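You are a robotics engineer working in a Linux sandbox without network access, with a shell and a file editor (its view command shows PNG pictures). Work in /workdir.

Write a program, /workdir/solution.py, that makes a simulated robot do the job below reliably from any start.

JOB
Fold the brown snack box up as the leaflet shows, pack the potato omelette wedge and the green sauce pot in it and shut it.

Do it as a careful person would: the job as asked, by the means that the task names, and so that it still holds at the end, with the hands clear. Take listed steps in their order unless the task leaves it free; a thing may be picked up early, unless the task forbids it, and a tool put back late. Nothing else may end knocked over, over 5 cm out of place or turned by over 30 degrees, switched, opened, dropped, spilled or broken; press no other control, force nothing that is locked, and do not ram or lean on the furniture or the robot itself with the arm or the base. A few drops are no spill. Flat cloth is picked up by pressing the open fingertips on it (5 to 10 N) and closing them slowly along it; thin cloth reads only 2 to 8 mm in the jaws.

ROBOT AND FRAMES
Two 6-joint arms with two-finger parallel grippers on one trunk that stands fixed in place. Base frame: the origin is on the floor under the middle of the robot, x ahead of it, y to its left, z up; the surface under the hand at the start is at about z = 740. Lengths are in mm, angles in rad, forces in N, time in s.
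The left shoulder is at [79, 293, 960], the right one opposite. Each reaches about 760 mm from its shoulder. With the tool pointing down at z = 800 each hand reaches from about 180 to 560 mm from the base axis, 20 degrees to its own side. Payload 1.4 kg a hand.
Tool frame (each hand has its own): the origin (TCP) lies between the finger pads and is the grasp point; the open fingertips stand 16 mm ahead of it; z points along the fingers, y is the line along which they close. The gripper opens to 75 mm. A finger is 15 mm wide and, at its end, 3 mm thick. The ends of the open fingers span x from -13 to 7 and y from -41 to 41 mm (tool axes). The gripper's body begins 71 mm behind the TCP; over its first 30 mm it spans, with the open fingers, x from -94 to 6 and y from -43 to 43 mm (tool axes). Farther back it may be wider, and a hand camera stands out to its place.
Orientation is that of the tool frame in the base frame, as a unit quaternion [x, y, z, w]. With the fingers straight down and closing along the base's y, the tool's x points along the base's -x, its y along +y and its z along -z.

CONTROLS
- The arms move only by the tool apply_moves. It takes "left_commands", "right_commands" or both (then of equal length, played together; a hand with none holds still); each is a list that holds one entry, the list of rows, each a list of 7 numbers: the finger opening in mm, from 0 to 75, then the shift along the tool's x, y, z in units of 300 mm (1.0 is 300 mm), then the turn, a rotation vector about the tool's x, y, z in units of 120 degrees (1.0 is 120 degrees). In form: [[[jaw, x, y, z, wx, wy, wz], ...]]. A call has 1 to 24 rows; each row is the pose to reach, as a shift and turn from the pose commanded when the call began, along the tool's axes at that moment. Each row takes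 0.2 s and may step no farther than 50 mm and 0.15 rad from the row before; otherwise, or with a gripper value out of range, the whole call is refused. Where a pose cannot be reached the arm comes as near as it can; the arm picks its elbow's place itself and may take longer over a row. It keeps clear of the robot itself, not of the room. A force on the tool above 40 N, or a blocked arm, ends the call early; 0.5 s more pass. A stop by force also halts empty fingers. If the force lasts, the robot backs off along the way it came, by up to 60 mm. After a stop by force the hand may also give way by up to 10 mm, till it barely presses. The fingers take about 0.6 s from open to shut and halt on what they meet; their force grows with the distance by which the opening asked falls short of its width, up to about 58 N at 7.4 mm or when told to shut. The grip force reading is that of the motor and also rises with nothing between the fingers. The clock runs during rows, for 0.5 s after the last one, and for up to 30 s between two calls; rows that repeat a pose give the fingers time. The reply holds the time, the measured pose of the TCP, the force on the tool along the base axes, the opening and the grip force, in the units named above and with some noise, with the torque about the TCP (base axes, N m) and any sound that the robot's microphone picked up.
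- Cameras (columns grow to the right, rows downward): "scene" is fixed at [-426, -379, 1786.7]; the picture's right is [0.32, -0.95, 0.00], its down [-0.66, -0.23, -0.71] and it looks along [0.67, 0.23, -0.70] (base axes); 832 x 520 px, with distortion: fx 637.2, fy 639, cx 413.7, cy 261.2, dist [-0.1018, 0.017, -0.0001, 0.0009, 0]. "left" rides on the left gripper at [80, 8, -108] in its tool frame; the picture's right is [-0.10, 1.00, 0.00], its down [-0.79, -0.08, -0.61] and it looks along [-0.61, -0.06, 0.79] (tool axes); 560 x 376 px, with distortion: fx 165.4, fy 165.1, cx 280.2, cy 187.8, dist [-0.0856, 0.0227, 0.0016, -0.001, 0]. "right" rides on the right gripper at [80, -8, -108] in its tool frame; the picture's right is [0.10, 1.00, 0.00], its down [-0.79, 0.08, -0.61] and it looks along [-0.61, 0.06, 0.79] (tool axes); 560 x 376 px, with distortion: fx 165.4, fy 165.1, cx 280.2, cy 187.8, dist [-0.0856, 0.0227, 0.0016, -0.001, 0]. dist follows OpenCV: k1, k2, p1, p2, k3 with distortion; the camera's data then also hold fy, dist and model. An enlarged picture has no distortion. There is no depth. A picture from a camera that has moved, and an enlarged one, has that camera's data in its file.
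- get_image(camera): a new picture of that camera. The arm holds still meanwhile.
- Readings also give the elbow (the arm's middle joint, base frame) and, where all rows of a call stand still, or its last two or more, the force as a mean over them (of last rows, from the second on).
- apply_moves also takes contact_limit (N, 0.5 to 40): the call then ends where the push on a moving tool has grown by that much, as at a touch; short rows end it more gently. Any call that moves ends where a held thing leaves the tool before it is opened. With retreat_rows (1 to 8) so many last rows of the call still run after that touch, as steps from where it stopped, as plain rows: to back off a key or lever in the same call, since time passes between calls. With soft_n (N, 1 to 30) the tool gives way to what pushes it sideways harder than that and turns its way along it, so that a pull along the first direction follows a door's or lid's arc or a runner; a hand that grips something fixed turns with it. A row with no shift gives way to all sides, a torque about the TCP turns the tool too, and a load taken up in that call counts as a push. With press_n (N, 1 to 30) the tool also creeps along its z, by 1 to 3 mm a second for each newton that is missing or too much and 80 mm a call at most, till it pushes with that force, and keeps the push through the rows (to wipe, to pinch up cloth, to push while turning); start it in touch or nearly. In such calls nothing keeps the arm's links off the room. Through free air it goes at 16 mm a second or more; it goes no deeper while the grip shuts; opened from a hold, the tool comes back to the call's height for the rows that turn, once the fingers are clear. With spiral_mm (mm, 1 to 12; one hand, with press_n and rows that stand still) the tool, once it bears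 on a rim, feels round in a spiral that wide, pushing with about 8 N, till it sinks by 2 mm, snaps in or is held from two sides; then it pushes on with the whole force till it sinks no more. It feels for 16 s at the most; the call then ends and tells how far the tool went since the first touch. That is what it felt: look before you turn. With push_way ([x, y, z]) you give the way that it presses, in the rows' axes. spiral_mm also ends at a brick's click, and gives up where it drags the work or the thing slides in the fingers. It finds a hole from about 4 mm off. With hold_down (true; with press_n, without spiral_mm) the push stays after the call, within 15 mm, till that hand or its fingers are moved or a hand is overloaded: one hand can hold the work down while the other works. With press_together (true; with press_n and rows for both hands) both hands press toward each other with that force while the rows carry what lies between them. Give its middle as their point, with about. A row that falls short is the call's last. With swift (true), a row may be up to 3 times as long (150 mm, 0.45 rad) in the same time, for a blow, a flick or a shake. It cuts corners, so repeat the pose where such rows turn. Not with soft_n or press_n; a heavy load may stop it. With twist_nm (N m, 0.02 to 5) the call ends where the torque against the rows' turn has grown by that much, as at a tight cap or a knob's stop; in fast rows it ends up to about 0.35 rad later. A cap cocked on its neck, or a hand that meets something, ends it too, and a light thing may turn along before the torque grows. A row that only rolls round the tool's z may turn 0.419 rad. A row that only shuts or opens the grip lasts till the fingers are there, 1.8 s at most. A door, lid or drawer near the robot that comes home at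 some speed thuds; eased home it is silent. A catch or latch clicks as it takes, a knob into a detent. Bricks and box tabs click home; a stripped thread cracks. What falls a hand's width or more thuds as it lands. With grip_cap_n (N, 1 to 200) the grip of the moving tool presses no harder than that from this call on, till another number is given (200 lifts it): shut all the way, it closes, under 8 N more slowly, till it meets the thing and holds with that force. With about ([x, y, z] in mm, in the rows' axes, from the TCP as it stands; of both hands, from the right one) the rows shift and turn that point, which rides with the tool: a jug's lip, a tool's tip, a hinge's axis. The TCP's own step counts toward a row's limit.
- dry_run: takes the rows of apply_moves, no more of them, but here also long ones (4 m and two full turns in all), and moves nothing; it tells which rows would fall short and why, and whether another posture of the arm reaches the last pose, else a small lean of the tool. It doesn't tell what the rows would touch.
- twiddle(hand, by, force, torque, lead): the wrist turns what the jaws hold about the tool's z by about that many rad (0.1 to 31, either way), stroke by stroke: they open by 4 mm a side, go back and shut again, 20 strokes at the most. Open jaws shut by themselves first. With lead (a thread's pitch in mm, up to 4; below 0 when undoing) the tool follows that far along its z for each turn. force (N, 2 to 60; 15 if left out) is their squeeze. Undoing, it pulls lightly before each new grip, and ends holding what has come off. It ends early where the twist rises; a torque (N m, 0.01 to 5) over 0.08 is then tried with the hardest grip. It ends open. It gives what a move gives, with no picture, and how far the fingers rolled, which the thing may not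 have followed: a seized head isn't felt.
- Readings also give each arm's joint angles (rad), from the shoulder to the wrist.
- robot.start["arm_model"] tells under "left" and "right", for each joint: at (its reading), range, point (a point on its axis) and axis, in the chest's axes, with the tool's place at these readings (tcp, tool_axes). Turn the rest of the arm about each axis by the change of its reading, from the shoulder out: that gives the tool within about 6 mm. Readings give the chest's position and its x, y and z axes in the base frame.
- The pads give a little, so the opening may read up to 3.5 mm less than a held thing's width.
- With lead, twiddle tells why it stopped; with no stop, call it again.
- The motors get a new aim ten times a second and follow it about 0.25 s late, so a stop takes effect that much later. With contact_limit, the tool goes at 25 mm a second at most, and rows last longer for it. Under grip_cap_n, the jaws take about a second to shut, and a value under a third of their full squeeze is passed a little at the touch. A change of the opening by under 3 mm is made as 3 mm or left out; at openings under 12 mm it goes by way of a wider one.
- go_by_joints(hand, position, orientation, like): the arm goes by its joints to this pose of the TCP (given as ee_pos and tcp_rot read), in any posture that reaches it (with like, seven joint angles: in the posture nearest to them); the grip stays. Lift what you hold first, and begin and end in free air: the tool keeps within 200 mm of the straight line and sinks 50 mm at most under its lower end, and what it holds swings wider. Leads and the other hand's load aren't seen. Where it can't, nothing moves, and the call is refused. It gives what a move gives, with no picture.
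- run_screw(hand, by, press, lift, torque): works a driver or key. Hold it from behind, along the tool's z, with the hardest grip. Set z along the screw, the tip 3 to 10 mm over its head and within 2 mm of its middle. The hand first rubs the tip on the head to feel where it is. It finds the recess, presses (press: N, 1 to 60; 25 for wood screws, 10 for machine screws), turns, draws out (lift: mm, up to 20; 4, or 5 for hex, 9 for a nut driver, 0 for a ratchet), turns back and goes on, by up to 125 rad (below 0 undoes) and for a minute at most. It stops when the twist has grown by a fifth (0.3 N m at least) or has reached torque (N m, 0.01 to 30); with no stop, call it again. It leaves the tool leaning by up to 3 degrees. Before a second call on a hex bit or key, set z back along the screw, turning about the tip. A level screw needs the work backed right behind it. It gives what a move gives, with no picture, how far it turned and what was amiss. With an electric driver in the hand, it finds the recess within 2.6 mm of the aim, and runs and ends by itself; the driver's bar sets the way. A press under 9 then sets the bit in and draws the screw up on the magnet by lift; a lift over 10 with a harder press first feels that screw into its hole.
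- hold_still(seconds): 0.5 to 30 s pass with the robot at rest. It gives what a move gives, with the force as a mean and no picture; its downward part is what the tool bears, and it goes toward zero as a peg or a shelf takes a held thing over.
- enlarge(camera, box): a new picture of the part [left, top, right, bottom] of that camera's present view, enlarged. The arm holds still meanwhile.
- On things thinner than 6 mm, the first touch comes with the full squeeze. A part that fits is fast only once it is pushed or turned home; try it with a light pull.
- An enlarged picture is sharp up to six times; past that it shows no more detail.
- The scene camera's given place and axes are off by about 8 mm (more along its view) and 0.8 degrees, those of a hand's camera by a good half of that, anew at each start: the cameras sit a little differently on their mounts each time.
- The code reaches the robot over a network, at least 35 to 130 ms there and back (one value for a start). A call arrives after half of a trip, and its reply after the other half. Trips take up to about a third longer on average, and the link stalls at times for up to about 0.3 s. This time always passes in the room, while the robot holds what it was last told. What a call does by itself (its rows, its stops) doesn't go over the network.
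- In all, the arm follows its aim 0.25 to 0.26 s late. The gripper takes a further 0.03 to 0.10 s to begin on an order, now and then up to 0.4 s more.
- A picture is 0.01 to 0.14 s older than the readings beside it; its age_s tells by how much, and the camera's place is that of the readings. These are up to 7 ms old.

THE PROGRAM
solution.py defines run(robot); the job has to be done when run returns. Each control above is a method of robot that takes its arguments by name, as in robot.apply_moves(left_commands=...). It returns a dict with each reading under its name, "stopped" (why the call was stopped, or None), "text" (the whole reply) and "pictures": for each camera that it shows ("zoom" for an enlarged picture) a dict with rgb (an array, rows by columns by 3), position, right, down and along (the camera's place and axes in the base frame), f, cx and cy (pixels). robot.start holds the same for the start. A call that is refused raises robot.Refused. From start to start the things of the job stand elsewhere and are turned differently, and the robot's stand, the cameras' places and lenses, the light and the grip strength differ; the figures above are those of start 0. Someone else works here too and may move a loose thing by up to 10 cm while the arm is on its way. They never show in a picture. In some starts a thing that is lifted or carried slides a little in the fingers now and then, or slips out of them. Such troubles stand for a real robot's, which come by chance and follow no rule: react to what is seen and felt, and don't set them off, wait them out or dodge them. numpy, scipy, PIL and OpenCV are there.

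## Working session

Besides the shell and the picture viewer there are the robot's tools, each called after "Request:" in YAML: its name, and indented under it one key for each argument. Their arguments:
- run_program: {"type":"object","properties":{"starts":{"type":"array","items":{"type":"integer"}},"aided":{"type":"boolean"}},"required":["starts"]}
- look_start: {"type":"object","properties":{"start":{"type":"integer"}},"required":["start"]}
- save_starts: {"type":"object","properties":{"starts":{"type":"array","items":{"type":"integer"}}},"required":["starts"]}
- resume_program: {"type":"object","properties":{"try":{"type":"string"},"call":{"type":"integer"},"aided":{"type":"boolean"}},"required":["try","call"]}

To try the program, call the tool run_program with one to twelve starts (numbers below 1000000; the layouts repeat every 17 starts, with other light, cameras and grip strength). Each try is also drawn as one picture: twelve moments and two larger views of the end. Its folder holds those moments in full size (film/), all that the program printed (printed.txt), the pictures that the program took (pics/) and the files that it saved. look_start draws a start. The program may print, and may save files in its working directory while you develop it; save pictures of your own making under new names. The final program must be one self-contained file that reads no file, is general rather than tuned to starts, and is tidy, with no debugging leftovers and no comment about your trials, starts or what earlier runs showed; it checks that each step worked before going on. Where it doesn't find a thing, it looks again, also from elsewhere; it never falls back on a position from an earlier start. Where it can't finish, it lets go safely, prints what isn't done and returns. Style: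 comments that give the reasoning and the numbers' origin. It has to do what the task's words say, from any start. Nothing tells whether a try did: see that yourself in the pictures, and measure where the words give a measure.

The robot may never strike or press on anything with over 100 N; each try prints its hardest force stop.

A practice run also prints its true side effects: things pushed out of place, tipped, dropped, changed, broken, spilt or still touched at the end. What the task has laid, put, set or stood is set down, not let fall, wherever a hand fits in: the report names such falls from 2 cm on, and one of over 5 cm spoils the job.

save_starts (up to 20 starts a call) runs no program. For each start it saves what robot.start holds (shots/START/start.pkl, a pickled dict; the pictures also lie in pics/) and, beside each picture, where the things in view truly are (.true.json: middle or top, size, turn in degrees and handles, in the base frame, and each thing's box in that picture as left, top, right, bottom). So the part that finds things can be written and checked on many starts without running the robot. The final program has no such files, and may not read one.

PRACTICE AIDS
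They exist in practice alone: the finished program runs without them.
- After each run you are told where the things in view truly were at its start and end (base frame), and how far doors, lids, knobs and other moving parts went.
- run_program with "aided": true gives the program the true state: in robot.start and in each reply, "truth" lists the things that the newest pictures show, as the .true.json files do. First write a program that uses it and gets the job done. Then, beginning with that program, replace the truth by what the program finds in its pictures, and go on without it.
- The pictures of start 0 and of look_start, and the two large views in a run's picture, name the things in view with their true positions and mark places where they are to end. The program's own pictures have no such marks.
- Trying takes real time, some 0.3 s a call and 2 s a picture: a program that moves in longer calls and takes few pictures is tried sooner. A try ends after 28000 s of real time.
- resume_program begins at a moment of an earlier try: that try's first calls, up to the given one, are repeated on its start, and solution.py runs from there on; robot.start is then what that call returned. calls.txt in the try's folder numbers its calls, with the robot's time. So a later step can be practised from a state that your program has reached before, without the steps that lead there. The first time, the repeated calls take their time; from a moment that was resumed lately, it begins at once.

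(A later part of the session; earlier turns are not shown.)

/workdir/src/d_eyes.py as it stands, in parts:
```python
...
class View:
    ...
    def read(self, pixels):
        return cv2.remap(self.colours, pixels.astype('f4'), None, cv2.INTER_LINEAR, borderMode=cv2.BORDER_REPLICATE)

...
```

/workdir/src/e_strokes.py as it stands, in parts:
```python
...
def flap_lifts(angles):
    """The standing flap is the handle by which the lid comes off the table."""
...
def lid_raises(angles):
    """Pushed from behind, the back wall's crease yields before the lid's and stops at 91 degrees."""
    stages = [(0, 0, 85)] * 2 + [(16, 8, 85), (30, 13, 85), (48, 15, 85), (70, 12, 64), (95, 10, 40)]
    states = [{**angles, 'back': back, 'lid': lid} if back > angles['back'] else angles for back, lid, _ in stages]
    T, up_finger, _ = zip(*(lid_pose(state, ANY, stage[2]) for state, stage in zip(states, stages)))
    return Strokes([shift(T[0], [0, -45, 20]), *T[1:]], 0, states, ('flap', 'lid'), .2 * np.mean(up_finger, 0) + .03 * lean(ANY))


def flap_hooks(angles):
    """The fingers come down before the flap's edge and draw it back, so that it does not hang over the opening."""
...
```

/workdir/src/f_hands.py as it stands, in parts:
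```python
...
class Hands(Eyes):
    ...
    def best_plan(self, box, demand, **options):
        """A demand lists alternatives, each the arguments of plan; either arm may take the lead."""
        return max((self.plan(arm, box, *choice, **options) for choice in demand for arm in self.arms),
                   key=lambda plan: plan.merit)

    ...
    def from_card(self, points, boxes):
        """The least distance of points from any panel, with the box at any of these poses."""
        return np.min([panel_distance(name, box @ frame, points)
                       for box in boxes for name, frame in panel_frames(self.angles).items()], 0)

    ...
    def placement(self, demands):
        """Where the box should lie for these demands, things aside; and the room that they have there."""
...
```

```bash
cd /workdir/src; cat f_hands.py
```

```text
# ------------------------------------------------------------------ looking, placing and carrying

# Where both arms reach the box most freely: x, y and yaw; and how far from there counts as one unit.
EASY_PLACE, EASY_RANGE = np.array([394, -63, -20]), np.array([45, 60, 22])
# For each thing: its width between the pads, and a squeeze that carries it without a dent.
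GRIP = {'pot': (52, 8), 'wedge': (41, 3)}


class Hands(Eyes):
    """What all the steps share: looks, presses, and making room."""

    def __init__(self, robot):
        super().__init__(robot)
        self.overview = []  # the last pictures of the whole table
        self.latched = False
        self.packed = set()
        self.load = None  # while a thing is in the air: the arm and the pose in which it took it

    def in_base(self, path):
        waypoints = [w if isinstance(w, tuple) else (w,) for w in path]
        return [(self.box @ w[0], *w[1:2], *(self.box[:3, :3] @ push for push in w[2:])) for w in waypoints]

    def move(self, arm, path, **options):
        """As go, for a path in the box frame."""
        self.go(arm, self.in_base(path), **options)

    def tips_in_box(self, arm):
        return apply(inv(self.box), arm.tips()[:3, 3])

    def survey(self):
        """Three pictures of the table from each hand, taken from above the leaflet's top."""
        self.overview = []
        for arm in self.arms:
            self.go_home(arm)
        for arm in self.arms:
            for joints in ((), (.45, 0, 1.3, 1.2), (.75, .1, 1.3, 1.48)):
                self.travel(arm, self.raised(arm, *joints), 75)
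                self.overview.append(self.snap(arm))
            self.go_home(arm)

    def calibrate(self, arm, count=9):
        """Picture the flat blank from postures that differ as much as can be: this shows the arm's errors."""
        chance, weights = np.random.default_rng(0), [2, 1, 1, 1.5, 1.5, 1]
        T = pose(apply(self.box, chance.uniform([-150, -170, 85], [150, 170, 170], (2000, 3))), ANY[chance.integers(len(ANY), size=2000)])
        eye, (q, spare, _) = (T @ CAMERA)[:, :3, 3], arm.posture(T)
        target = eye + T[:, :3, 2] * ((TABLE - eye[:, 2]) / T[:, 2, 2])[:, None]
        good = (spare > 20) & (self.free_room(arm, T, 0) > 35) & (norm(target - self.box[:3, 3]) < 130)
        T, q, chosen = T[good], q[good] * weights, []
        while len(chosen) < min(count, len(q)):
            chosen.append(np.argmax(norm(q[:, None] - np.r_[q[chosen], [q.mean(0)]]).min(1)))
        while chosen:
            nearest = chosen.pop(np.argmin(abs(q[chosen] - arm.q * weights).max(1)))
            self.travel(arm, T[nearest], 0)
            self.follow([self.snap(arm)], 0)
        self.go_home(arm)

    def look_from(self, eye, target, arms):
        """A picture from about that point in the box frame, by whichever arm gets there more easily."""
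        R = ANY[ANY[:, :, 2] @ unit(np.subtract(target, eye)) > cosd(26)]
        nudges = np.array([(x, y, z) for z in (0, -30, 30) for x, y in ((0, 0), (30, 0), (-30, 0), (0, 30), (0, -30))])
        T = self.box @ pose((eye + nudges)[:, None] - R @ CAMERA[:3, 3], R)
        options = []
        for arm in arms:
            q, spare, _ = arm.posture(T)
            room = np.minimum(spare, self.free_room(arm, T, 0) - 15)
            score = merit(room) - .1 * norm(nudges)[:, None] - 3 * abs(q - arm.q).max(-1)
            best = np.unravel_index(score.argmax(), score.shape)
            options.append((score[best], room[best], arm, T[best]))
        _, room, arm, T = max(options, key=lambda option: option[0])
        if room < -8:
            return []
        self.travel(arm, T, 0)
        return [self.snap(arm)]

    def inspect(self, ranges, eyes, target=(0, 0, 0), arms=None):
        """Measure the creases named in ranges, whose angles may be anywhere from low to high."""
        views = []
        for eye in eyes:
            for arm in arms or self.arms:
                if not arms and not any(view.arm is arm for view in views[-1:]) and arm is not self.nearer():
                    self.go_home(arm)
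            views += self.look_from(np.array(eye), target, arms or self.arms)
        self.measure(views, ranges)
        return views

    def nearer(self):
        return min(self.arms, key=lambda arm: norm(arm.aim[:3, 3] - self.box[:3, 3]))

    def measure(self, views, ranges):
        for name, (low, high) in ranges.items():
            self.scan(views, name, low, high)
        self.doubt(ANGLE_PART, [8 if name in ranges else .5 for name in CREASES])
        self.follow(views)

    def approach(self, arm, T, jaw):
        """Come to a stroke's first pose and look again, since the box may have been moved meanwhile."""
        before = self.box
        self.travel(arm, self.box @ T, jaw)
        self.follow([self.snap(arm)])
        if np.greater(distance(before, self.box), (14, .08)).any():
            raise Setback('the box is not where it was')

    def press(self, arm, path, jaw, force):
        self.approach(arm, path[0], jaw)
        T = path[1]
        self.move(arm, [shift(T, 8 * UP), shift(T, 4 * UP), T] + [(T, jaw, -part * force * UP) for part in (.3, .6, 1)])
        if abs(self.tips_in_box(arm)[2] - T[2, 3]) > 7:
            raise Setback(f'the {arm.name} fingertips did not come down on the card')

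    def let_up(self, arm):
        self.go(arm, [arm.aim, shift(arm.aim, 8 * UP)], hold=0)
        self.withdraw(arm)

    def grip_wall(self, arm, path):
        self.approach(arm, path[0], 34)
        self.move(arm, [path[1], (path[1], 0)], hold=5, grip_cap_n=25)
        if not 2.5 < arm.opening < 12:
            raise Setback('the front wall is not between the fingers')

    def let_go(self, arm, jaw=30):
        self.go(arm, [arm.aim, (arm.aim, jaw)], hold=3, grip_cap_n=200)
        self.withdraw(arm)

    def best_plan(self, box, demand, **options):
        """A demand lists alternatives, each the arguments of plan; either arm may take the lead."""
        return max((self.plan(arm, box, *choice, **options) for choice in demand for arm in self.arms),
                   key=lambda plan: plan.merit)

    def arrange(self, *demands):
        """Bring the box to where all the demands can be met, clear things away, and plan the first demand."""
        goal, room = self.placement(demands)
        on_the_way = [between(self.box, goal, part) for part in np.linspace(0, 1, 6)]
        for name in sorted(set(self.things) - self.packed):
            footprint = apply(self.things[name], FOOTPRINT[name])
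            others = set(self.things) - {name}
            if (self.from_card(footprint, on_the_way).min() < 12
                    or self.best_plan(goal, demands[0], ignore=others, effort=1).room < min(room, 6) - 3):
                self.park(name, on_the_way)
        for _ in range(5):
            if np.less(distance(self.box, goal), (9, .05)).all():
                break
            self.drag(goal)
        plan = self.best_plan(self.box, demands[0], ignore=self.packed)
        if plan.room < -8:
            raise Setback('there is no room for the hands')
        if len(plan.paths) == 1:
            self.go_home(self.other(plan.arm))
        return plan

    def from_card(self, points, boxes):
        """The least distance of points from any panel, with the box at any of these poses."""
        return np.min([panel_distance(name, box @ frame, points)
                       for box in boxes for name, frame in panel_frames(self.angles).items()], 0)

    def box_fits(self, boxes):
        """The room that the box has at these poses: off the leaflet and the beam, with its weight on the table."""
        points = apply(boxes, folded(panel_frames(self.angles), EDGE_PANEL[::6], np.c_[EDGES[::6, 2:4], 0 * EDGES[::6, 0]]))
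        weight = apply(boxes, [(x, y, 0) for x in (-70, 70) for y in (-55, 55)] + [(0, -150, 0)])
        return np.minimum(np.minimum(self.leaflet_distance(points) - 18, beam_distance(points) - 10).min(-1),
                          self.inside_edge(weight).min(-1))

    def placement(self, demands):
        """Where the box should lie for these demands, things aside; and the room that they have there."""
        def judge(box):
            plans = []
            for demand in demands:
                plans.append(self.best_plan(box, demand, ignore=self.things, effort=1))
                if plans[-1].room < -25:
                    return -999, plans[-1].room
            return sum(plan.merit for plan in plans), min(plan.room for plan in plans)

        now = flat(self.box)
        score, room = judge(self.box)
        if room >= 6 and norm((now - EASY_PLACE) / EASY_RANGE) < 2.5:
            return self.box, room
        places = EASY_PLACE + np.mgrid[-100:200:25, -180:240:30, -84:85:12].reshape(3, -1).T
        poses = [np.array([on_table(*place) for place in now + (places - now) * part]) for part in (1, .75, .5, .25)]
        # The way there need be no clearer than where the box lies now.
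        good = (self.box_fits(poses[0]) > 0) & (np.min([self.box_fits(T) for T in poses[1:]], 0) > min(self.box_fits(self.box), 0) - 3)
        cost = 2 * norm((places - EASY_PLACE) / EASY_RANGE) + .5 * norm((places - now) / EASY_RANGE) + 4
        best, enough = (score - 2 * norm((now - EASY_PLACE) / EASY_RANGE), room, self.box), 0
        for k in np.flatnonzero(good)[np.argsort(cost[good])][:260]:
            score, room = judge(poses[0][k])
            if score - cost[k] > best[0]:
                best = score - cost[k], room, poses[0][k]
            enough += best[1] >= 6
            if enough > 10:
                break
        return best[2], best[1]

    def drag(self, goal):
        """Slide the box: by its front wall once that is fast, till then under the open fingertips, which grip card better than the table does."""
        strokes = front_grips(self.angles) if self.latched else holds([(0, 0), (0, -30), (0, 30), (30, 0), (-30, 0)], [self.angles] * 2, 75)
        for part in (1, .5, .25):
            end, options = between(self.box, goal, part), []
            carried = inv(self.box) @ np.array([between(self.box, end, k) for k in (0, .33, .67, 1)])
            for arm in self.arms:
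                T = self.box @ carried[:, None, None] @ strokes.T
                q, spare, _ = arm.posture(T)
                room = np.minimum(np.minimum(spare, self.room(arm, T, strokes.jaw, self.packed)).min((0, 2)), strokes.room)
                room = np.where(abs(np.diff(q, axis=0)).max((0, 2, 3)) > 2, -99, room)
                room = np.minimum(room, self.inside_edge(T[:, :, 1, :3, 3]).min(0) - 45 * (not self.latched))
                best = np.argmax(merit(room) - 2 * strokes.cost)
                options.append((merit(room[best]) - 2 * strokes.cost[best], room[best], arm, strokes.T[best]))
            _, room, arm, path = max(options, key=lambda option: option[0])
            if room > 0:
                break
        else:
            raise Setback('no hand can slide the box')
        self.go_home(self.other(arm))
        if self.latched:
            self.grip_wall(arm, path)
        else:
            self.press(arm, path, 75, 14)
        start, grip, target = self.box, inv(self.box) @ arm.tips(), end @ inv(self.box) @ arm.aim
        push = np.zeros(3) if self.latched else 4.5 * unit(target[:3, 3] - arm.aim[:3, 3]) - 14 * UP
        self.go(arm, [(arm.aim, arm.jaw, push), (target, arm.jaw, push)], step=12, twist=.05, hold=2)
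        # The soft arm trails or overshoots by what the friction differs from the push; make up for that once.
        self.go(arm, [(shift(target, (end @ grip - arm.tips())[:3, 3] * [1, 1, 0]), arm.jaw, push)], step=5, hold=2)
        self.box = on_table(*flat(arm.tips() @ inv(grip)))
        self.doubt(BOX_PART, [6, 6, 3])
        self.things.update({name: self.box @ inv(start) @ self.things[name] for name in self.packed})
        arm.aim = shift(arm.aim, (arm.tips() - arm.aim)[:3, 3] * [1, 1, 0])
        if self.latched:
            self.let_go(arm)
        else:
            self.go(arm, [(arm.aim, 75, -10 * UP)], hold=0)
            self.let_up(arm)
        self.follow([self.snap(arm)])

    def park(self, name, boxes):
        """Set a thing aside, on this table and well clear of the box at all these poses."""
        grid = table_grid((520, 100), 240, 12)
        floor = cv2.dilate(agreement(self.overview, like_floor, grid), np.ones((9, 9), 'u1'))
        spots = grid[floor < .3]
        clear = [self.from_card(spots, boxes + [on_table(*EASY_PLACE)]), 1.5 * self.inside_edge(spots), self.leaflet_distance(spots)]
        clear += [norm(spots - place[:3, 3]) - 10 for other, place in self.things.items() if other != name]
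        cost = .05 * norm(spots - [430, 170, TABLE]) - .25 * np.minimum(np.min(clear, 0), 115)
        best = np.argsort(cost)[:36:6]
        places = np.array([inv(self.box) @ on_table(*spots[k, :2], yaw) for k in best for yaw in range(0, 360, 45)])
        if not self.carry(name, places, np.repeat(cost[best], 8)):
            raise Setback(f'no hand can take the {name}')

    def carry(self, name, places, cost):
        """Take a thing to the best of these places in the box frame; False where no hand can."""
        (width, squeeze), G = GRIP[name], grasps(name)
        wide, T = min(width + 24, 75), inv(self.box) @ self.things[name] @ G
        height = 100 if self.angles['wall+'] > 20 else 50
        takes, options = Strokes([shift(T, height * UP), T], wide, [self.angles] * 2, cost=.05 * lean(G), tags=G), []
        for arm in self.arms:
            index, room, score = self.rate(arm, takes, self.box, (name,))
            grips = np.array([takes.tags[k] for k in index[room > -3]]).reshape(-1, 4, 4)
            if len(grips):
                T = (places @ grips[:, None]).reshape(-1, 4, 4)
                puts = Strokes([shift(T, height * UP), T], width + 10, [self.angles] * 2,
                               cost=(cost - score[room > -3, None]).ravel(), tags=list(np.ndindex(len(grips), len(places))))
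                (k, *_), (room, *_), (score, *_) = self.rate(arm, puts, self.box, (name,))
                options += [(score, arm, grips[puts.tags[k][0]], places[puts.tags[k][1]])] * (room > -3)
        if not options:
            return False
        _, arm, grip, place = max(options, key=lambda option: option[0])
        self.go_home(self.other(arm))
        self.take_up(arm, name, grip, height)
        self.travel(arm, shift(self.box @ place @ grip, height * UP), pace=.5)
        self.set_down(arm, name, place, grip)
        return True

    def take_up(self, arm, name, grip, height):
        (width, squeeze), place = GRIP[name], self.things[name]
        self.travel(arm, shift(place @ grip, max(height, 70) * UP), min(width + 24, 75))
        for hover in (34, 0):
            # It may have been moved while the arm was on its way.
            self.find_thing(name, [self.snap(arm)], place[:3, 3], 120, place[2, 3] - TABLE)
            if name not in self.things or np.greater(distance(place, self.things[name]), (14, .25)).any():
                raise Setback(f'the {name} is not where it was')
            self.go(arm, [shift(self.things[name] @ grip, hover * UP)], step=12)
        self.go(arm, [(arm.aim, width + 8)])
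        self.go(arm, [(arm.aim, 0)], hold=10, grip_cap_n=squeeze)
        if abs(arm.opening - width) > 12:
            raise Setback(f'the {name} is not between the fingers')
        self.load = arm, name, arm.aim
        del self.things[name]
        self.go(arm, [shift(arm.aim, 15 * UP), shift(arm.aim, height * UP)], step=12)

    def set_down(self, arm, name, place, grip):
        before = self.box
        self.follow([self.snap(arm)])
        if np.greater(distance(before, self.box), (14, .08)).any() or arm.opening < GRIP[name][0] - 15:
            raise Setback(f'the box or the {name} is not where it was')
        self.move(arm, [shift(place @ grip, 20 * UP)], step=15, hold=0)
        self.move(arm, [shift(place @ grip, -UP)], step=5, hold=2)
        self.release_load(arm)
        self.things[name] = self.box @ place

    def release_load(self, arm):
        arm.jaw = arm.opening + 10
        self.go(arm, [arm.aim], hold=3, grip_cap_n=200)
        self.load = None
        self.go(arm, [shift(arm.aim, 100 * UP)], step=15)
```

```bash
cd /workdir/src; cat g_job.py; cat dry.py sim.py mk.sh x_data.py data40.py
```

```text
# ------------------------------------------------------------------ the job

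# Card springs back by some 60 degrees, so each fold goes far past square and is held there for a while:
# the place along the crease, the angle, the seconds, and where the other hand may pin the blank.
BESIDE_WALLS = [(x, y) for x in (0, -25, 25) for y in (95, -100, -150)]
FOLDS = {
    'wall+': (-15, 159, 7, BESIDE_WALLS),
    'wall-': (15, 159, 7, BESIDE_WALLS),
    'flap': (0, 162, 10, [(x, y) for x in (0, -25, 25) for y in (-100, -140, -165)]),
}
ALWAYS = slice(None)


class Job(Hands):
    """The leaflet's steps."""

    def __init__(self, robot):
        super().__init__(robot)
        self.extra_tilt = collections.Counter()
        self.raised_once = False

    def prepare(self):
        # Straight up first, the arm that stands farther inward last, so that neither sweeps over the table.
        for arm in sorted(self.arms, key=lambda arm: -arm.side * arm.aim[1, 3]):
            self.travel(arm, self.raised(arm, arm.q[0]), 75)
            self.go_home(arm)
        self.survey()
        self.find_blank(self.overview)
        agree, sought = np.sum([self.fit(view, (22, 14, 8, 4, 3)) for view in self.overview], 0)
        if agree < .6 * sought:
            raise Stuck('the flat box is not to be seen')
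        self.find_surroundings()
        for arm in self.arms:
            self.calibrate(arm)
        self.find_surroundings()

    def find_surroundings(self):
        self.find_leaflet(self.overview)
        self.find_table_edge(self.overview)
        for name in GRIP:
            self.find_thing(name, self.overview, (520, 100), 340)

    def lift(self, name):
        """Nothing gets under a flat panel. So pinch it between its edge and the card behind its crease, and tip the hand."""
        plan = self.arrange([(pinches(name, self.angles, 2.3),)])
        arm, (path,), (out, hinge) = plan.arm, plan.paths, crease_frame(name)[0].T[:2, :3]
        top = math.degrees(distance(path[1], path[3])[1])
        T = about(path[1][:3, 3], hinge * rad(self.extra_tilt[name])) @ path[1]
        self.press(arm, [path[0], T], 75, 17)
        arm.jaw = 44
        self.move(arm, [(T, 44, -17 * UP)], hold=4, grip_cap_n=7)
        width = arm.opening
        T = shift(T, out * (out @ (self.tips_in_box(arm) - T[:3, 3])))
        self.move(arm, [(about(T[:3, 3] - out * width / 2, -hinge * rad(k)) @ T, 44, -UP * np.interp(k, [8, 25], [17, 12]))
                        for k in (*range(1, 9), 10, 12, *np.arange(top, 13, -3)[::-1])], hold=3)
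        held, T = arm.opening > 48, arm.aim
        arm.jaw = min(arm.opening + 7, 75)
        self.go(arm, [(T, arm.jaw, -8 * UP), (T, arm.jaw, -3 * UP), T, shift(T, 6 * UP), shift(T, 50 * UP)], hold=0, grip_cap_n=200)
        if not held:
            # Jaws that stayed wide were stuck on the table; jaws that ran in had ridden over the edge.
            self.extra_tilt[name] += .7 * (width > 69) - .7 * (width < 57)
        self.expect(**{name: 12})
        edge = apply(crease_frame(name)[0], [60, 0, 0])
        self.inspect({name: (0, 28)}, [edge - 150 * out + 200 * UP], edge - 40 * out)

    def sweep(self, arm, path, way, pushes):
        """Lead the shut fingertips in from outside and along a way of (pose, way out of the panel)."""
        first, out = way[0]
        self.approach(arm, path[0], 0)
        self.move(arm, [shift(first, 12 * out + 6 * UP), shift(first, 12 * out), first], step=10, hold=0)
        self.move(arm, [(T, 0, -push * out) for (T, out), push in zip(way, np.linspace(*pushes, len(way)))])

    def fold(self, name):
        along, peak, seconds, spots = FOLDS[name]
        states = [self.angles] + [{**self.angles, name: k} for k in (90, peak)]
        plan = self.arrange([(folds(name, self.angles, along, peak), (holds(spots, states), ALWAYS))])
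        arm, mate, (path, hold) = plan.arm, self.other(plan.arm), plan.paths
        self.go_home(arm)
        self.press(mate, hold, 50, 16)
        stages = [self.angles[name], *np.arange(peak, self.angles[name] + 3, -7)[::-1]]
        way = [fold_pose(name, {**self.angles, name: k}, along, path[0][:3, :3]) for k in stages]
        self.sweep(arm, path, way, (1, 4))
        self.wait(seconds)
        self.move(arm, [T for (T, _), k in zip(way, stages) if k > 65][::-2], hold=0)
        self.expect(**{name: 95})
        self.withdraw(arm)
        self.let_up(mate)
        if name == 'flap':
            self.inspect({name: (60, 130)}, [(0, -150, 230)], (0, -210, 0))
        else:
            ear = name.replace('wall', 'ear')
            self.expect(**{ear: -25})
            self.inspect({name: (60, 130), ear: (-60, 20)}, [(0, 0, 230)], (50 if name == 'wall+' else -50, 20, 0))

    def fold_ear(self, name, peak=150):
        """The other hand holds the side wall just short of upright: beyond that the ear would catch on the floor."""
        wall, side = name.replace('ear', 'wall'), 1 if name == 'ear+' else -1
        upright = {**self.angles, wall: 88}
        plan = self.arrange([(ear_pushes(name, upright, peak), (wall_grips(wall, upright), ALWAYS))])
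        arm, mate, (path, (over, grip)) = plan.arm, self.other(plan.arm), plan.paths
        slant = side * cosd(self.angles[wall]) * X_WAY
        self.go_home(arm)
        self.approach(mate, shift(over, 50 * slant), 40)
        self.move(mate, [shift(grip, 20 * UP + 30 * slant), shift(grip, 4 * UP)], hold=0)
        self.move(mate, [(shift(grip, 4 * UP), 10), (grip, 3), (grip, 0, -4 * UP), (grip, 0, -10 * UP)], hold=3)
        self.expect(**{wall: 88})
        stages = [self.angles[name], *np.arange(peak, self.angles[name] + 3, -10)[::-1]]
        way = [ear_pose(name, {**upright, name: k}, path[0][:3, :3])[::2] for k in stages]
        self.sweep(arm, path, way, (1.5, 1.5))
        self.wait(8)
        self.move(arm, [T for (T, _), k in zip(way, stages) if k > 60][::-2], hold=0)
        self.expect(**{name: 90})
        self.withdraw(arm)
        self.go_home(arm)
        self.expect(**{wall: 90})
        self.let_go(mate)
        self.inspect({wall: (70, 110), name: (0, 130)}, [(-110 * side, 50, 210)], (40 * side, 40, 0))

    def fold_front(self):
        """Front wall up and inner wall over in one stroke; then a press on the ridge sets the tabs in their slots."""
        pins = holds([(x, y) for x in (0, -25, 25) for y in (-25, -45)], [self.angles] * 2)
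        plan = self.arrange([(front_strokes(self.angles, -35 * side), (pins, slice(1, None)),
                              (ridge_presses(self.angles, 64 * side), slice(-1, None))) for side in (1, -1)])
        arm, mate, (path, hold, ridge) = plan.arm, self.other(plan.arm), plan.paths
        self.go_home(arm)
        self.press(mate, hold, 50, 18)
        self.approach(arm, path[0], 0)
        way = front_path(self.angles, *plan.tag)
        self.move(arm, [shift(way[0][0], [0, 25, 6]), shift(way[0][0], [0, 25, 0]), way[0][0]], step=10, hold=0)
        for part in (way[:10], way[10:20], way[20:]):
            self.move(arm, [(T, jaw, -out) for T, jaw, out, _ in part], step=12, twist=.07, hold=0)
        self.heard = ''
        self.move(arm, [(path[-1], 12)])
        self.move(arm, [(path[-1], 0)], hold=6, grip_cap_n=25)
        self.expect(front=90, top=54, inner=126, **{'ear+': 90, 'ear-': 90})
        if not 2.5 < arm.opening < 12:
            raise Setback('the front wall is not between the fingers')
        self.let_up(mate)
        for offset in (0, -2, 2):
            if self.heard.count('click') < 2:
                self.press_ridge(mate, arm, shift(ridge, offset * Y_WAY))
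        self.go_home(mate)
        self.expect(top=92, inner=88)
        self.let_go(arm, 40)
        self.inspect({'front': (20, 100)}, [(0, -40, 230)], (0, 30, 0))
        self.latched = 'click' in self.heard and self.angles['front'] > 84

    def press_ridge(self, arm, holder, path):
        """The tabs snap in at about 24 N, provided that the other hand's grip lets the inner wall slide."""
        self.approach(arm, path[0], 0)
        T = path[1]
        self.move(arm, [shift(T, 8 * UP), shift(T, 3 * UP), T])
        self.go(holder, [(holder.aim, 0)], hold=4, grip_cap_n=4)
        for force in range(4, 37, 4):
            self.move(arm, [(T, 0, -force * UP)], hold=3)
            _, y, z = self.tips_in_box(arm)
            if self.heard.count('click') >= 2 or z < 44:
                break
            T = shift(T, np.clip(.6 * (55 - y), -2, 2) * Y_WAY)
        self.move(arm, [(T, 0, -force / 2 * UP), T], hold=0)
        self.go(holder, [(holder.aim, 0)], hold=4, grip_cap_n=25)
        self.move(arm, [path[0]])

    def raise_lid(self):
        """The creases of back wall and lid stay where they are put, so this goes on from wherever they are."""
        up, leaning = {**self.angles, 'back': 91, 'lid': 11}, {**self.angles, 'back': 75, 'lid': 8}
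        lifted = self.angles if self.angles['back'] > 6 else {**self.angles, 'back': 14, 'lid': 6}
        parts = [flap_lifts(self.angles)] * (self.angles['back'] <= 6) + [lid_raises(lifted)] * (not self.raised_once) + [flap_hooks(up)]
        plan = self.arrange([(front_grips(self.angles), *((strokes, slice(1, None)) for strokes in parts))], self.shutting(leaning))
        holder, arm = plan.arm, self.other(plan.arm)
        self.go_home(arm)
        self.grip_wall(holder, plan.paths[0])
        self.go(holder, [(holder.aim, 0, -4 * UP)])
        if self.angles['back'] <= 6:
            path = self.choose(arm, flap_lifts(self.angles))
            self.approach(arm, path[0], 36)
            self.move(arm, [path[1], (path[1], 0)], hold=6, grip_cap_n=15)
            self.move(arm, path[2:], step=15, hold=5)
            self.move(arm, [path[3], (path[3], 30), path[3], path[3] @ pose(-50 * UP)], hold=2, grip_cap_n=200)
            self.expect(back=14, lid=6)
            self.inspect_lid((0, 30), [arm])
            if self.angles['back'] + self.angles['lid'] < 8:
                raise Setback('the lid has not come off the table')
        if not self.raised_once:
            path = self.choose(arm, lid_raises(self.angles))
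            self.approach(arm, shift(path[0], 60 * UP), 0)
            self.move(arm, [path[0], shift(path[1], -25 * Y_WAY), *path[1:]], step=10, hold=3)
            self.move(arm, [shift(path[-1], [0, -50, 20])], step=15)
            self.expect(back=91, lid=11)
            self.inspect_lid((50, 92), [arm])
            if self.angles['back'] < 86:
                raise Setback('the back wall is not upright')
            self.raised_once = True
        path = self.choose(arm, flap_hooks(self.angles))
        self.approach(arm, path[0], 0)
        self.move(arm, path[1:], step=10)
        self.wait(4)
        self.move(arm, [path[4], path[3], shift(path[3], 12 * Y_WAY), shift(path[3], [0, 12, 60])], step=15)
        self.expect(back=75, lid=8)
        self.let_go(holder)
        self.inspect_lid((40, 92))

    def inspect_lid(self, back, arms=None):
        self.inspect({'back': back, 'lid': (-20, 40)}, [(-110, -90, 260), (110, -90, 260)], (0, -110, 60), arms)

    def pack(self, name):
        """The pot goes into one half and the wedge into the other, clear of the strip that the flap will take."""
        places = np.array([pose([x, y, CARD], turn(z=yaw)) for x in (-41, -34, -27, 27, 34, 41) for y in (-15, -3, 9)
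                           for yaw in range(0, 360, 30 if name == 'pot' else 15) if name == 'wedge' or abs(x) == 41])
        outline = apply(places, FOOTPRINT[name])
        room = np.minimum(72 - abs(outline[..., 0]), np.minimum(44 - outline[..., 1], outline[..., 1] + 52)).min(1)
        for other in self.packed:
            room = np.minimum(room, footprint_distance(other, inv(self.box) @ self.things[other], outline).min(1) - 8)
        if not self.carry(name, places[room > 0], -.5 * np.minimum(room[room > 0], 8)):
            return self.park(name, [self.box])
        views = self.inspect({}, [(0, 90, 230)], (0, 0, 0))
        self.find_thing(name, views, self.box[:3, 3], 100, CARD)
        if name in self.things and np.less(abs(apply(inv(self.box), self.things[name][:3, 3])[:2]), (70, 50)).all():
            self.packed.add(name)

    def shutting(self, angles):
        return [(flap_tucks(angles), (lid_closes(angles), slice(2, 5, 2)))]

    def shut(self):
        plan = self.arrange(self.shutting(self.angles))
        tucker, arm, (tuck, close) = plan.arm, self.other(plan.arm), plan.paths
        pushes = [.7 * panel_frames({'back': 91, 'lid': lid})['lid'][:3, 2] for lid in [self.angles['lid']] * 3 + [s[0] for s in SHUTTING]]
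        close = [(T, 0, push) for T, push in zip(close, pushes)]
        self.go_home(arm)
        self.approach(tucker, tuck[0], 0)
        self.move(tucker, [shift(tuck[1], 15 * Y_WAY), tuck[1]], step=10)
        self.approach(arm, close[0][0], 0)
        self.move(arm, close[1:5], step=10)
        self.expect(back=91, lid=46)
        self.move(tucker, [shift(tuck[1], 18 * Y_WAY), shift(tuck[2], 18 * Y_WAY), tuck[2]], step=10)
        self.go_together({arm: self.in_base(close[5:9]), tucker: self.in_base(tuck[3:])}, step=4)
        self.expect(lid=74, flap=110)
        self.move(tucker, [tuck[-1] @ pose(-60 * UP)], step=15)
        self.measure([self.snap(tucker)], {'lid': (50, 90), 'flap': (60, 130)})
        if self.angles['flap'] < 97:
            raise Setback('the flap is not behind the front wall')
        self.go_home(tucker)
        self.move(arm, close[-1:], step=6)
        for force in (2, 4, 7):
            self.move(arm, [(close[-1][0], 0, -force * UP)], hold=3)
        self.expect(lid=90, flap=90)
        self.let_up(arm)
        self.inspect({'lid': (50, 95)}, [(0, -110, 230)], (0, 0, 60))

    def next_step(self):
        """What the leaflet and the job call for, given what was last seen: a method and its arguments."""
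        angles = self.angles
        if not self.latched:
            for wall, ear in (('wall+', 'ear+'), ('wall-', 'ear-')):
                if angles[wall] < 88 and angles[ear] < 45:
                    return self.lift if angles[wall] < 5 else self.fold, wall
            for ear in ('ear+', 'ear-'):
                if angles[ear] < 72:
                    return self.fold_ear, ear
            return (self.lift, 'inner') if angles['front'] + angles['top'] + angles['inner'] < 6 else (self.fold_front,)
        if not self.packed:
            if angles['flap'] < 85 and angles['back'] < 6:
                return self.lift if angles['flap'] < 5 else self.fold, 'flap'
            if not self.raised_once or apply(panel_frames(angles)['flap'], [0, -294.6, 0])[1] > -20:
                return self.raise_lid,
        for name in GRIP:
            if name not in self.packed:
                return self.pack, name
        return (self.shut,) if angles['back'] + angles['lid'] < 174 else None

    def recover(self):
        """Get both hands off the box without dropping anything, and look at it all again."""
        if self.load:
            arm, name, taken = self.load
            if arm.opening > GRIP[name][0] - 15:
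                self.travel(arm, shift(taken, 100 * UP), pace=.5)
                self.go(arm, [shift(taken, 15 * UP), taken], step=8, hold=2)
                self.release_load(arm)
            self.load = None
        for arm in self.arms:
            if arm.aim[2, 3] < TABLE + 190:
                self.let_go(arm, min(75, arm.opening + 16) if arm.opening > 1.5 else 0)
        self.survey()
        self.follow(self.overview)
        for name in set(GRIP) - self.packed:
            self.find_thing(name, self.overview, (520, 100), 340)

    def work(self):
        tries = collections.Counter()
        self.prepare()
        for step, *arguments in iter(self.next_step, None):
            title = ' '.join([step.__name__, *arguments])
            tries[title] += 1
            if tries[title] > 6:
                raise Stuck(f'{title} keeps failing')
            try:
                step(*arguments)
            except Setback as why:
                print(f'{title}: {why}')
                self.recover()


def run(robot):
    job = Job(robot)
    try:
        job.work()
    except (Stuck, Setback) as why:
        print('Not done:', why)
    for arm in job.arms:
        job.go_home(arm)
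# offline: the whole job on a kinematic stand-in, with every step assumed to work
import sys,time,pickle,traceback
for f in ('a_geo','b_arm','c_room','d_eyes','e_strokes','f_hands','g_job'): exec(compile(open(f+'.py').read(),f+'.py','exec'))
from scipy.spatial.transform import Rotation
np.set_printoptions(precision=1,suppress=True,linewidth=200)
LAY=pickle.load(open('lay40.pkl','rb')); VERB=0
class Fake:
    def __init__(s,k):
        s.start=pickle.load(open(f'../shots/{k}/start.pkl','rb')); s.o=dict(s.start,text=''); s.a={h:Arm(h,s.start) for h in HANDS}; s.n=0; s.t=0; s.pics=0
    def apply_moves(s,**kw):
        s.n+=1; s.o=dict(s.o,stopped=None,text='heard click click'); s.t+=.6+.2*len(kw.get('left_commands',kw.get('right_commands'))[0])
        for h in HANDS:
            if h+'_commands' in kw:
                r=kw[h+'_commands'][0][-1]; a=s.g.arms[h=='right']; T=a.nominal(a.q_aim)[0]@inv(TIP)
                s.o[h+'_ee_pos']=T[:3,3].tolist(); s.o[h+'_tcp_rot']=Rotation.from_matrix(T[:3,:3]).as_quat().tolist()
                if 'grip_cap_n' in kw: s.w={8:52,3:41,25:6,4:6,15:2}.get(kw['grip_cap_n'],0),h
                s.o[h+'_opening']=max(r[0],s.w[0] if s.w[1]==h else 0); s.o[h+'_joint angles']=np.insert(a.q_aim,2,0).tolist()
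        return s.o
    w=0,''
    class Refused(Exception): pass
    def go_by_joints(s,**k): return s.o
    def hold_still(s,seconds): s.t+=seconds; return s.o
class V: pass
class Dry(Job):
    def snap(s,arm): v=V(); v.arm=arm; s.robot.pics+=1; return v
    def follow(s,*a): pass
    def measure(s,views,ranges):
        if not views: print('  NOVIEW',list(ranges))
    def find_thing(s,*a): pass
    def prepare(s):
        for arm in sorted(s.arms,key=lambda arm:-arm.side*arm.aim[1,3]): s.travel(arm,s.raised(arm,arm.q[0]),75); s.go_home(arm)
        s.__dict__.update(pickle.loads(pickle.dumps(LAY[s.k]))); s.log=[]
    def recover(s): raise Stuck('setback')
    def drag(s,goal): super().drag(goal); s.log.append('D'+str(flat(s.box).round().astype(int).tolist()).replace(' ',''))
    def park(s,name,b): super().park(name,b); s.log.append(f'P{name[0]}'+str(flat(s.things[name])[:2].round().astype(int).tolist()).replace(' ',''))
    def arrange(s,*d):
        t=time.time(); p=super().arrange(*d); f=sys._getframe(1); s.log.append(f"{f.f_code.co_name.replace('fold_','')}{f.f_locals.get('name','')[-2:]}:{p.arm.name[0].upper()}{p.room:.0f}"+(f'({time.time()-t:.0f}s)' if time.time()-t>6 else '')); return p
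    def take_up(s,arm,name,grip,h): s.log.append(f'{name}:{arm.name[0].upper()}{lean(grip):.0f}'); super().take_up(arm,name,grip,h)
def agreement(v,e,grid): return np.where(grid[...,0]*(1 if abs(G.edge[0][1])>.3 else 0)+grid[...,1]>(940 if abs(G.edge[0][1])>.3 else 330),1,-1).astype('f4')
if __name__=='__main__':
  for k in sys.argv[1:]:
    t=time.time(); r=Fake(int(k)); G=r.g=Dry(r); G.k=int(k)
    try: G.work(); end='OK'
    except Stuck as e: end='STUCK '+str(e)
    except Exception: traceback.print_exc(); end='ERR'
    print(k,end,flat(LAY[G.k]['box']).round(),'calls',r.n,'pics',r.pics,'sim',round(r.t),'cpu',round(time.time()-t),'\n   ',*G.log,flush=True)
# kinematic stand-in for the robot: checks that the code runs
import sys,json,time,pickle
exec(open('../solution.py').read())
from scipy.spatial.transform import Rotation
class Fake:
    def __init__(s,k):
        s.start=pickle.load(open(f'../shots/{k}/start.pkl','rb')); T={}
        for c in('scene','left','right'):
            for t in json.load(open(f'../shots/{k}/pics/000_{c}.true.json'))['things']: T[t['name']]=t
        s.start['truth']=list(T.values()); s.o=dict(s.start,text=''); s.a={h:Arm(h,s.start) for h in HANDS}; s.n=0; s.t=0
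    def apply_moves(s,**kw):
        s.n+=1; s.o=dict(s.o,stopped=None,text=''); s.t+=.6+.2*len(kw.get('left_commands',kw.get('right_commands'))[0])
        for h in HANDS:
            if h+'_commands' in kw:
                r=kw[h+'_commands'][0][-1]; a=s.a[h]; T=pose(s.o[h+'_ee_pos'],Rotation.from_quat(s.o[h+'_tcp_rot']).as_matrix())@pose(np.array(r[1:4])*300,rot(np.array(r[4:])*rad(120)))
                s.o[h+'_ee_pos']=T[:3,3].tolist(); s.o[h+'_tcp_rot']=Rotation.from_matrix(T[:3,:3]).as_quat().tolist(); s.o[h+'_opening']=r[0]
                s.o[h+'_joint angles']=np.insert(a.posture(a.foot(a.errors)@T@TIP)[0],2,0).tolist()
        return s.o
    class Refused(Exception): pass
    def go_by_joints(s,**k): return s.o
    def hold_still(s,seconds): s.t+=seconds; return s.o
    def get_image(s,**k): return s.o
    enlarge=get_image
if __name__=='__main__':
  for k in sys.argv[1:]:
    t=time.time(); r=Fake(int(k)); run(r); print(k,'calls',r.n,'sim',round(r.t),'cpu',round(time.time()-t))
#!/bin/bash
cat "$@" > ../solution.py
import pickle
def truth(o): return {t['name'].replace('brown snack box ','').replace('brown snack ',''):t for t in o.get('truth',[])}
def run(robot):
    g=Planner(robot); D=[]; T=truth(robot.start)
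    def snap(kind,a,box=None):
        o=robot.enlarge(camera=a.name,box=box) if box else robot.get_image(camera=a.name); p=next(iter(o['pictures'].values())); T.update(truth(o))
        p=dict(p,rgb=cv2.imencode('.png',p['rgb'])[1]); D.append((kind,a.name,a.q.copy(),a.way.copy(),a.reading.copy(),a.opening,p))
    for a in sorted(g.arms,key=lambda a:-a.side*a.aim[1,3]): g.travel(a,g.raised(a,a.q[0]),75); g.go_home(a)
    for a in g.arms:
        snap('home',a); snap('tips',a,[190,130,370,250])
        g.travel(a,g.raised(a,.45,0,1.3,1.2)); g.wait(.5); snap('far',a)
        g.travel(a,g.raised(a,.75,.1,1.3,1.48)); g.wait(.5); snap('mid',a); g.go_home(a)
    b=T['box']; g.box=on_table(*b['centre'][:2],b['yaw']-180)
    t=T.get('leaflet',{'centre':[950,-100],'yaw':90}); L=on_table(*t['centre'][:2],t['yaw'])
    if apply(inv(L),g.box[:3,3])[1]>0: L=L@pose([0,0,0],turn(z=180))
    g.leaflet=L@pose([0,-96.5,0]); rng=np.random.default_rng(0)
    for a in g.arms:
        n=1500; P=apply(g.box,rng.uniform([-150,-170,85],[150,170,170],(n,3)))
        R=np.array([turn(*rng.uniform(-42,42,2))@axes(-UP,[cosd(t),sind(t),0]) for t in rng.uniform(0,360,n)]); C=pose(P,R)
        q,spare,_=a.posture(C); eye=apply(C,CAMERA[None,:3,3])[:,0]; hit=eye+R[:,:,2]*((TABLE-eye[:,2])/R[:,2,2])[:,None]
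        ok=(spare>20)&(g.free_room(a,C,0)>35)&(norm(apply(inv(g.box),hit)-[0,0,0])<130); C,q=C[ok],q[ok]*[2,1,1,1.5,1.5,1]; print(a.name,ok.sum())
        pick=[int(np.argmax(norm(q-q.mean(0))))]
        while len(pick)<10: pick.append(int(np.argmax(norm(q[:,None]-q[pick]).min(1))))
        while pick:
            i=min(pick,key=lambda i:abs(q[i]-a.q*[2,1,1,1.5,1.5,1]).max()); pick.remove(i)
            try: g.travel(a,C[i],0)
            except Setback as e: print(e); continue
            snap('cal',a)
        g.go_home(a)
    st={k:v for k,v in robot.start.items() if k!='pictures'}
    pickle.dump((st,T,D),open('data.pkl','wb'))
import pickle,sys,time
for f in ('a_geo','b_arm','c_room','d_eyes'): exec(open(f+'.py').read())
np.set_printoptions(precision=2,suppress=True,linewidth=200)
STARTS=[0,1,2,3,5,7,9,11,12,13,14,15]
class R: pass
def load(s,cls=None):
    st,T,D=pickle.load(open(f'../runs/040_start{s}/data.pkl','rb')); r=R(); r.start=st; g=(cls or Planner)(r)
    return g,T,D
def view(g,d):
    kind,h,q,way,reading,opening,p=d; a=g.arms[h=='right']; m=g.other(a)
    m.q=np.array([0,-.1,1.55,1.45,np.pi/2,0]); m.reading=m.nominal(m.q)[0]; m.opening=75
    a.q,a.way,a.reading,a.opening=q,way,reading,opening
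    rgb=cv2.imdecode(p['rgb'],1); v=View(dict(p,rgb=rgb),a,m); v.rgb=rgb; v.kind=kind; return v
def true_box(T): b=T['box']; return on_table(*b['centre'][:2],b['yaw']-180)
```

```bash
cd /workdir/src; python - <<'E'
import re
s=open('f_hands.py').read()
s=s.replace("""                options += [(score, arm, grips[puts.tags[k][0]], places[puts.tags[k][1]])] * (room > -3)
""","""                if room > -3:
                    options.append((score, arm, grips[puts.tags[k][0]], places[puts.tags[k][1]]))
""")
s=s.replace("""            others = set(self.things) - {name}
            if (self.from_card(footprint, on_the_way).min() < 12
                    or self.best_plan(goal, demands[0], ignore=others, effort=1).room < min(room, 6) - 3):
""","""            without, beside = (self.best_plan(goal, demands[0], ignore=set(self.things) - there, effort=1).room
                               for there in (set(), {name}))
            if self.from_card(footprint, on_the_way).min() < 12 or beside < min(without, 6) - 3:
""")
s=s.replace("goal, room = self.placement(demands)","goal = self.placement(demands)")
s=s.replace("""Where the box should lie for these demands, things aside; and the room that they have there.""","""Where the box should lie for these demands, things aside.""")
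s=s.replace("return self.box, room\n","return self.box\n").replace("return best[2], best[1]","return best[2]")
open('f_hands.py','w').write(s)
s=open('g_job.py').read()
s=s.replace("""parts = [flap_lifts(self.angles)] * (self.angles['back'] <= 6) + [lid_raises(lifted)] * (not self.raised_once) + [flap_hooks(up)]""",
"""parts = [flap_lifts(self.angles)] if self.angles['back'] <= 6 else []
        parts += [flap_hooks(up)] if self.raised_once else [lid_raises(lifted), flap_hooks(up)]""")
open('g_job.py','w').write(s)
E
export OMP_NUM_THREADS=1 OPENBLAS_NUM_THREADS=1; (timeout 550 python dry.py 13 > /tmp/d1.txt 2>&1 &  timeout 550 python dry.py 5 > /tmp/d2.txt 2>&1; wait); cat /tmp/d1.txt /tmp/d2.txt
```

```text
13 STUCK pack pot keeps failing [331. -86. -44.] calls 259 pics 69 sim 664 cpu 31 
    liftl+:R15 foldl+:R18 wedge:L28 Pw[544,208] D[394,-63,-20] liftl-:R15 D[419,-63,-32] foldl-:L20 earr+:L18 earr-:L17 D[394,-63,-20] lifter:L4 D[319,-63,-32] front:L8 D[394,-63,-20] liftap:R15 foldap:R11 D[444,-93,-44] raise_lid:L2(10s) pot:L50 Pp[448,124] pot:L0 Pp[448,124] pot:L0 Pp[448,124] pot:L0 Pp[448,124] pot:L0 Pp[448,124] pot:L0 Pp[448,124]
5 STUCK pack pot keeps failing [ 437. -143.  -75.] calls 254 pics 68 sim 651 cpu 33 
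    liftl+:R15 D[394,-63,-20] foldl+:R16 D[394,-123,-20] liftl-:R13 D[419,-93,-32] foldl-:L10 earr+:L8 earr-:L15 D[394,-63,-20] lifter:L4 D[319,-123,-32] front:L8 D[394,-63,-20] liftap:R15 foldap:R17 D[394,-153,-32] raise_lid:L2(11s) pot:L36 Pp[508,100] pot:L0 Pp[508,100] pot:L0 Pp[508,100] pot:L0 Pp[508,100] pot:L0 Pp[508,100] pot:L0 Pp[508,100]
```

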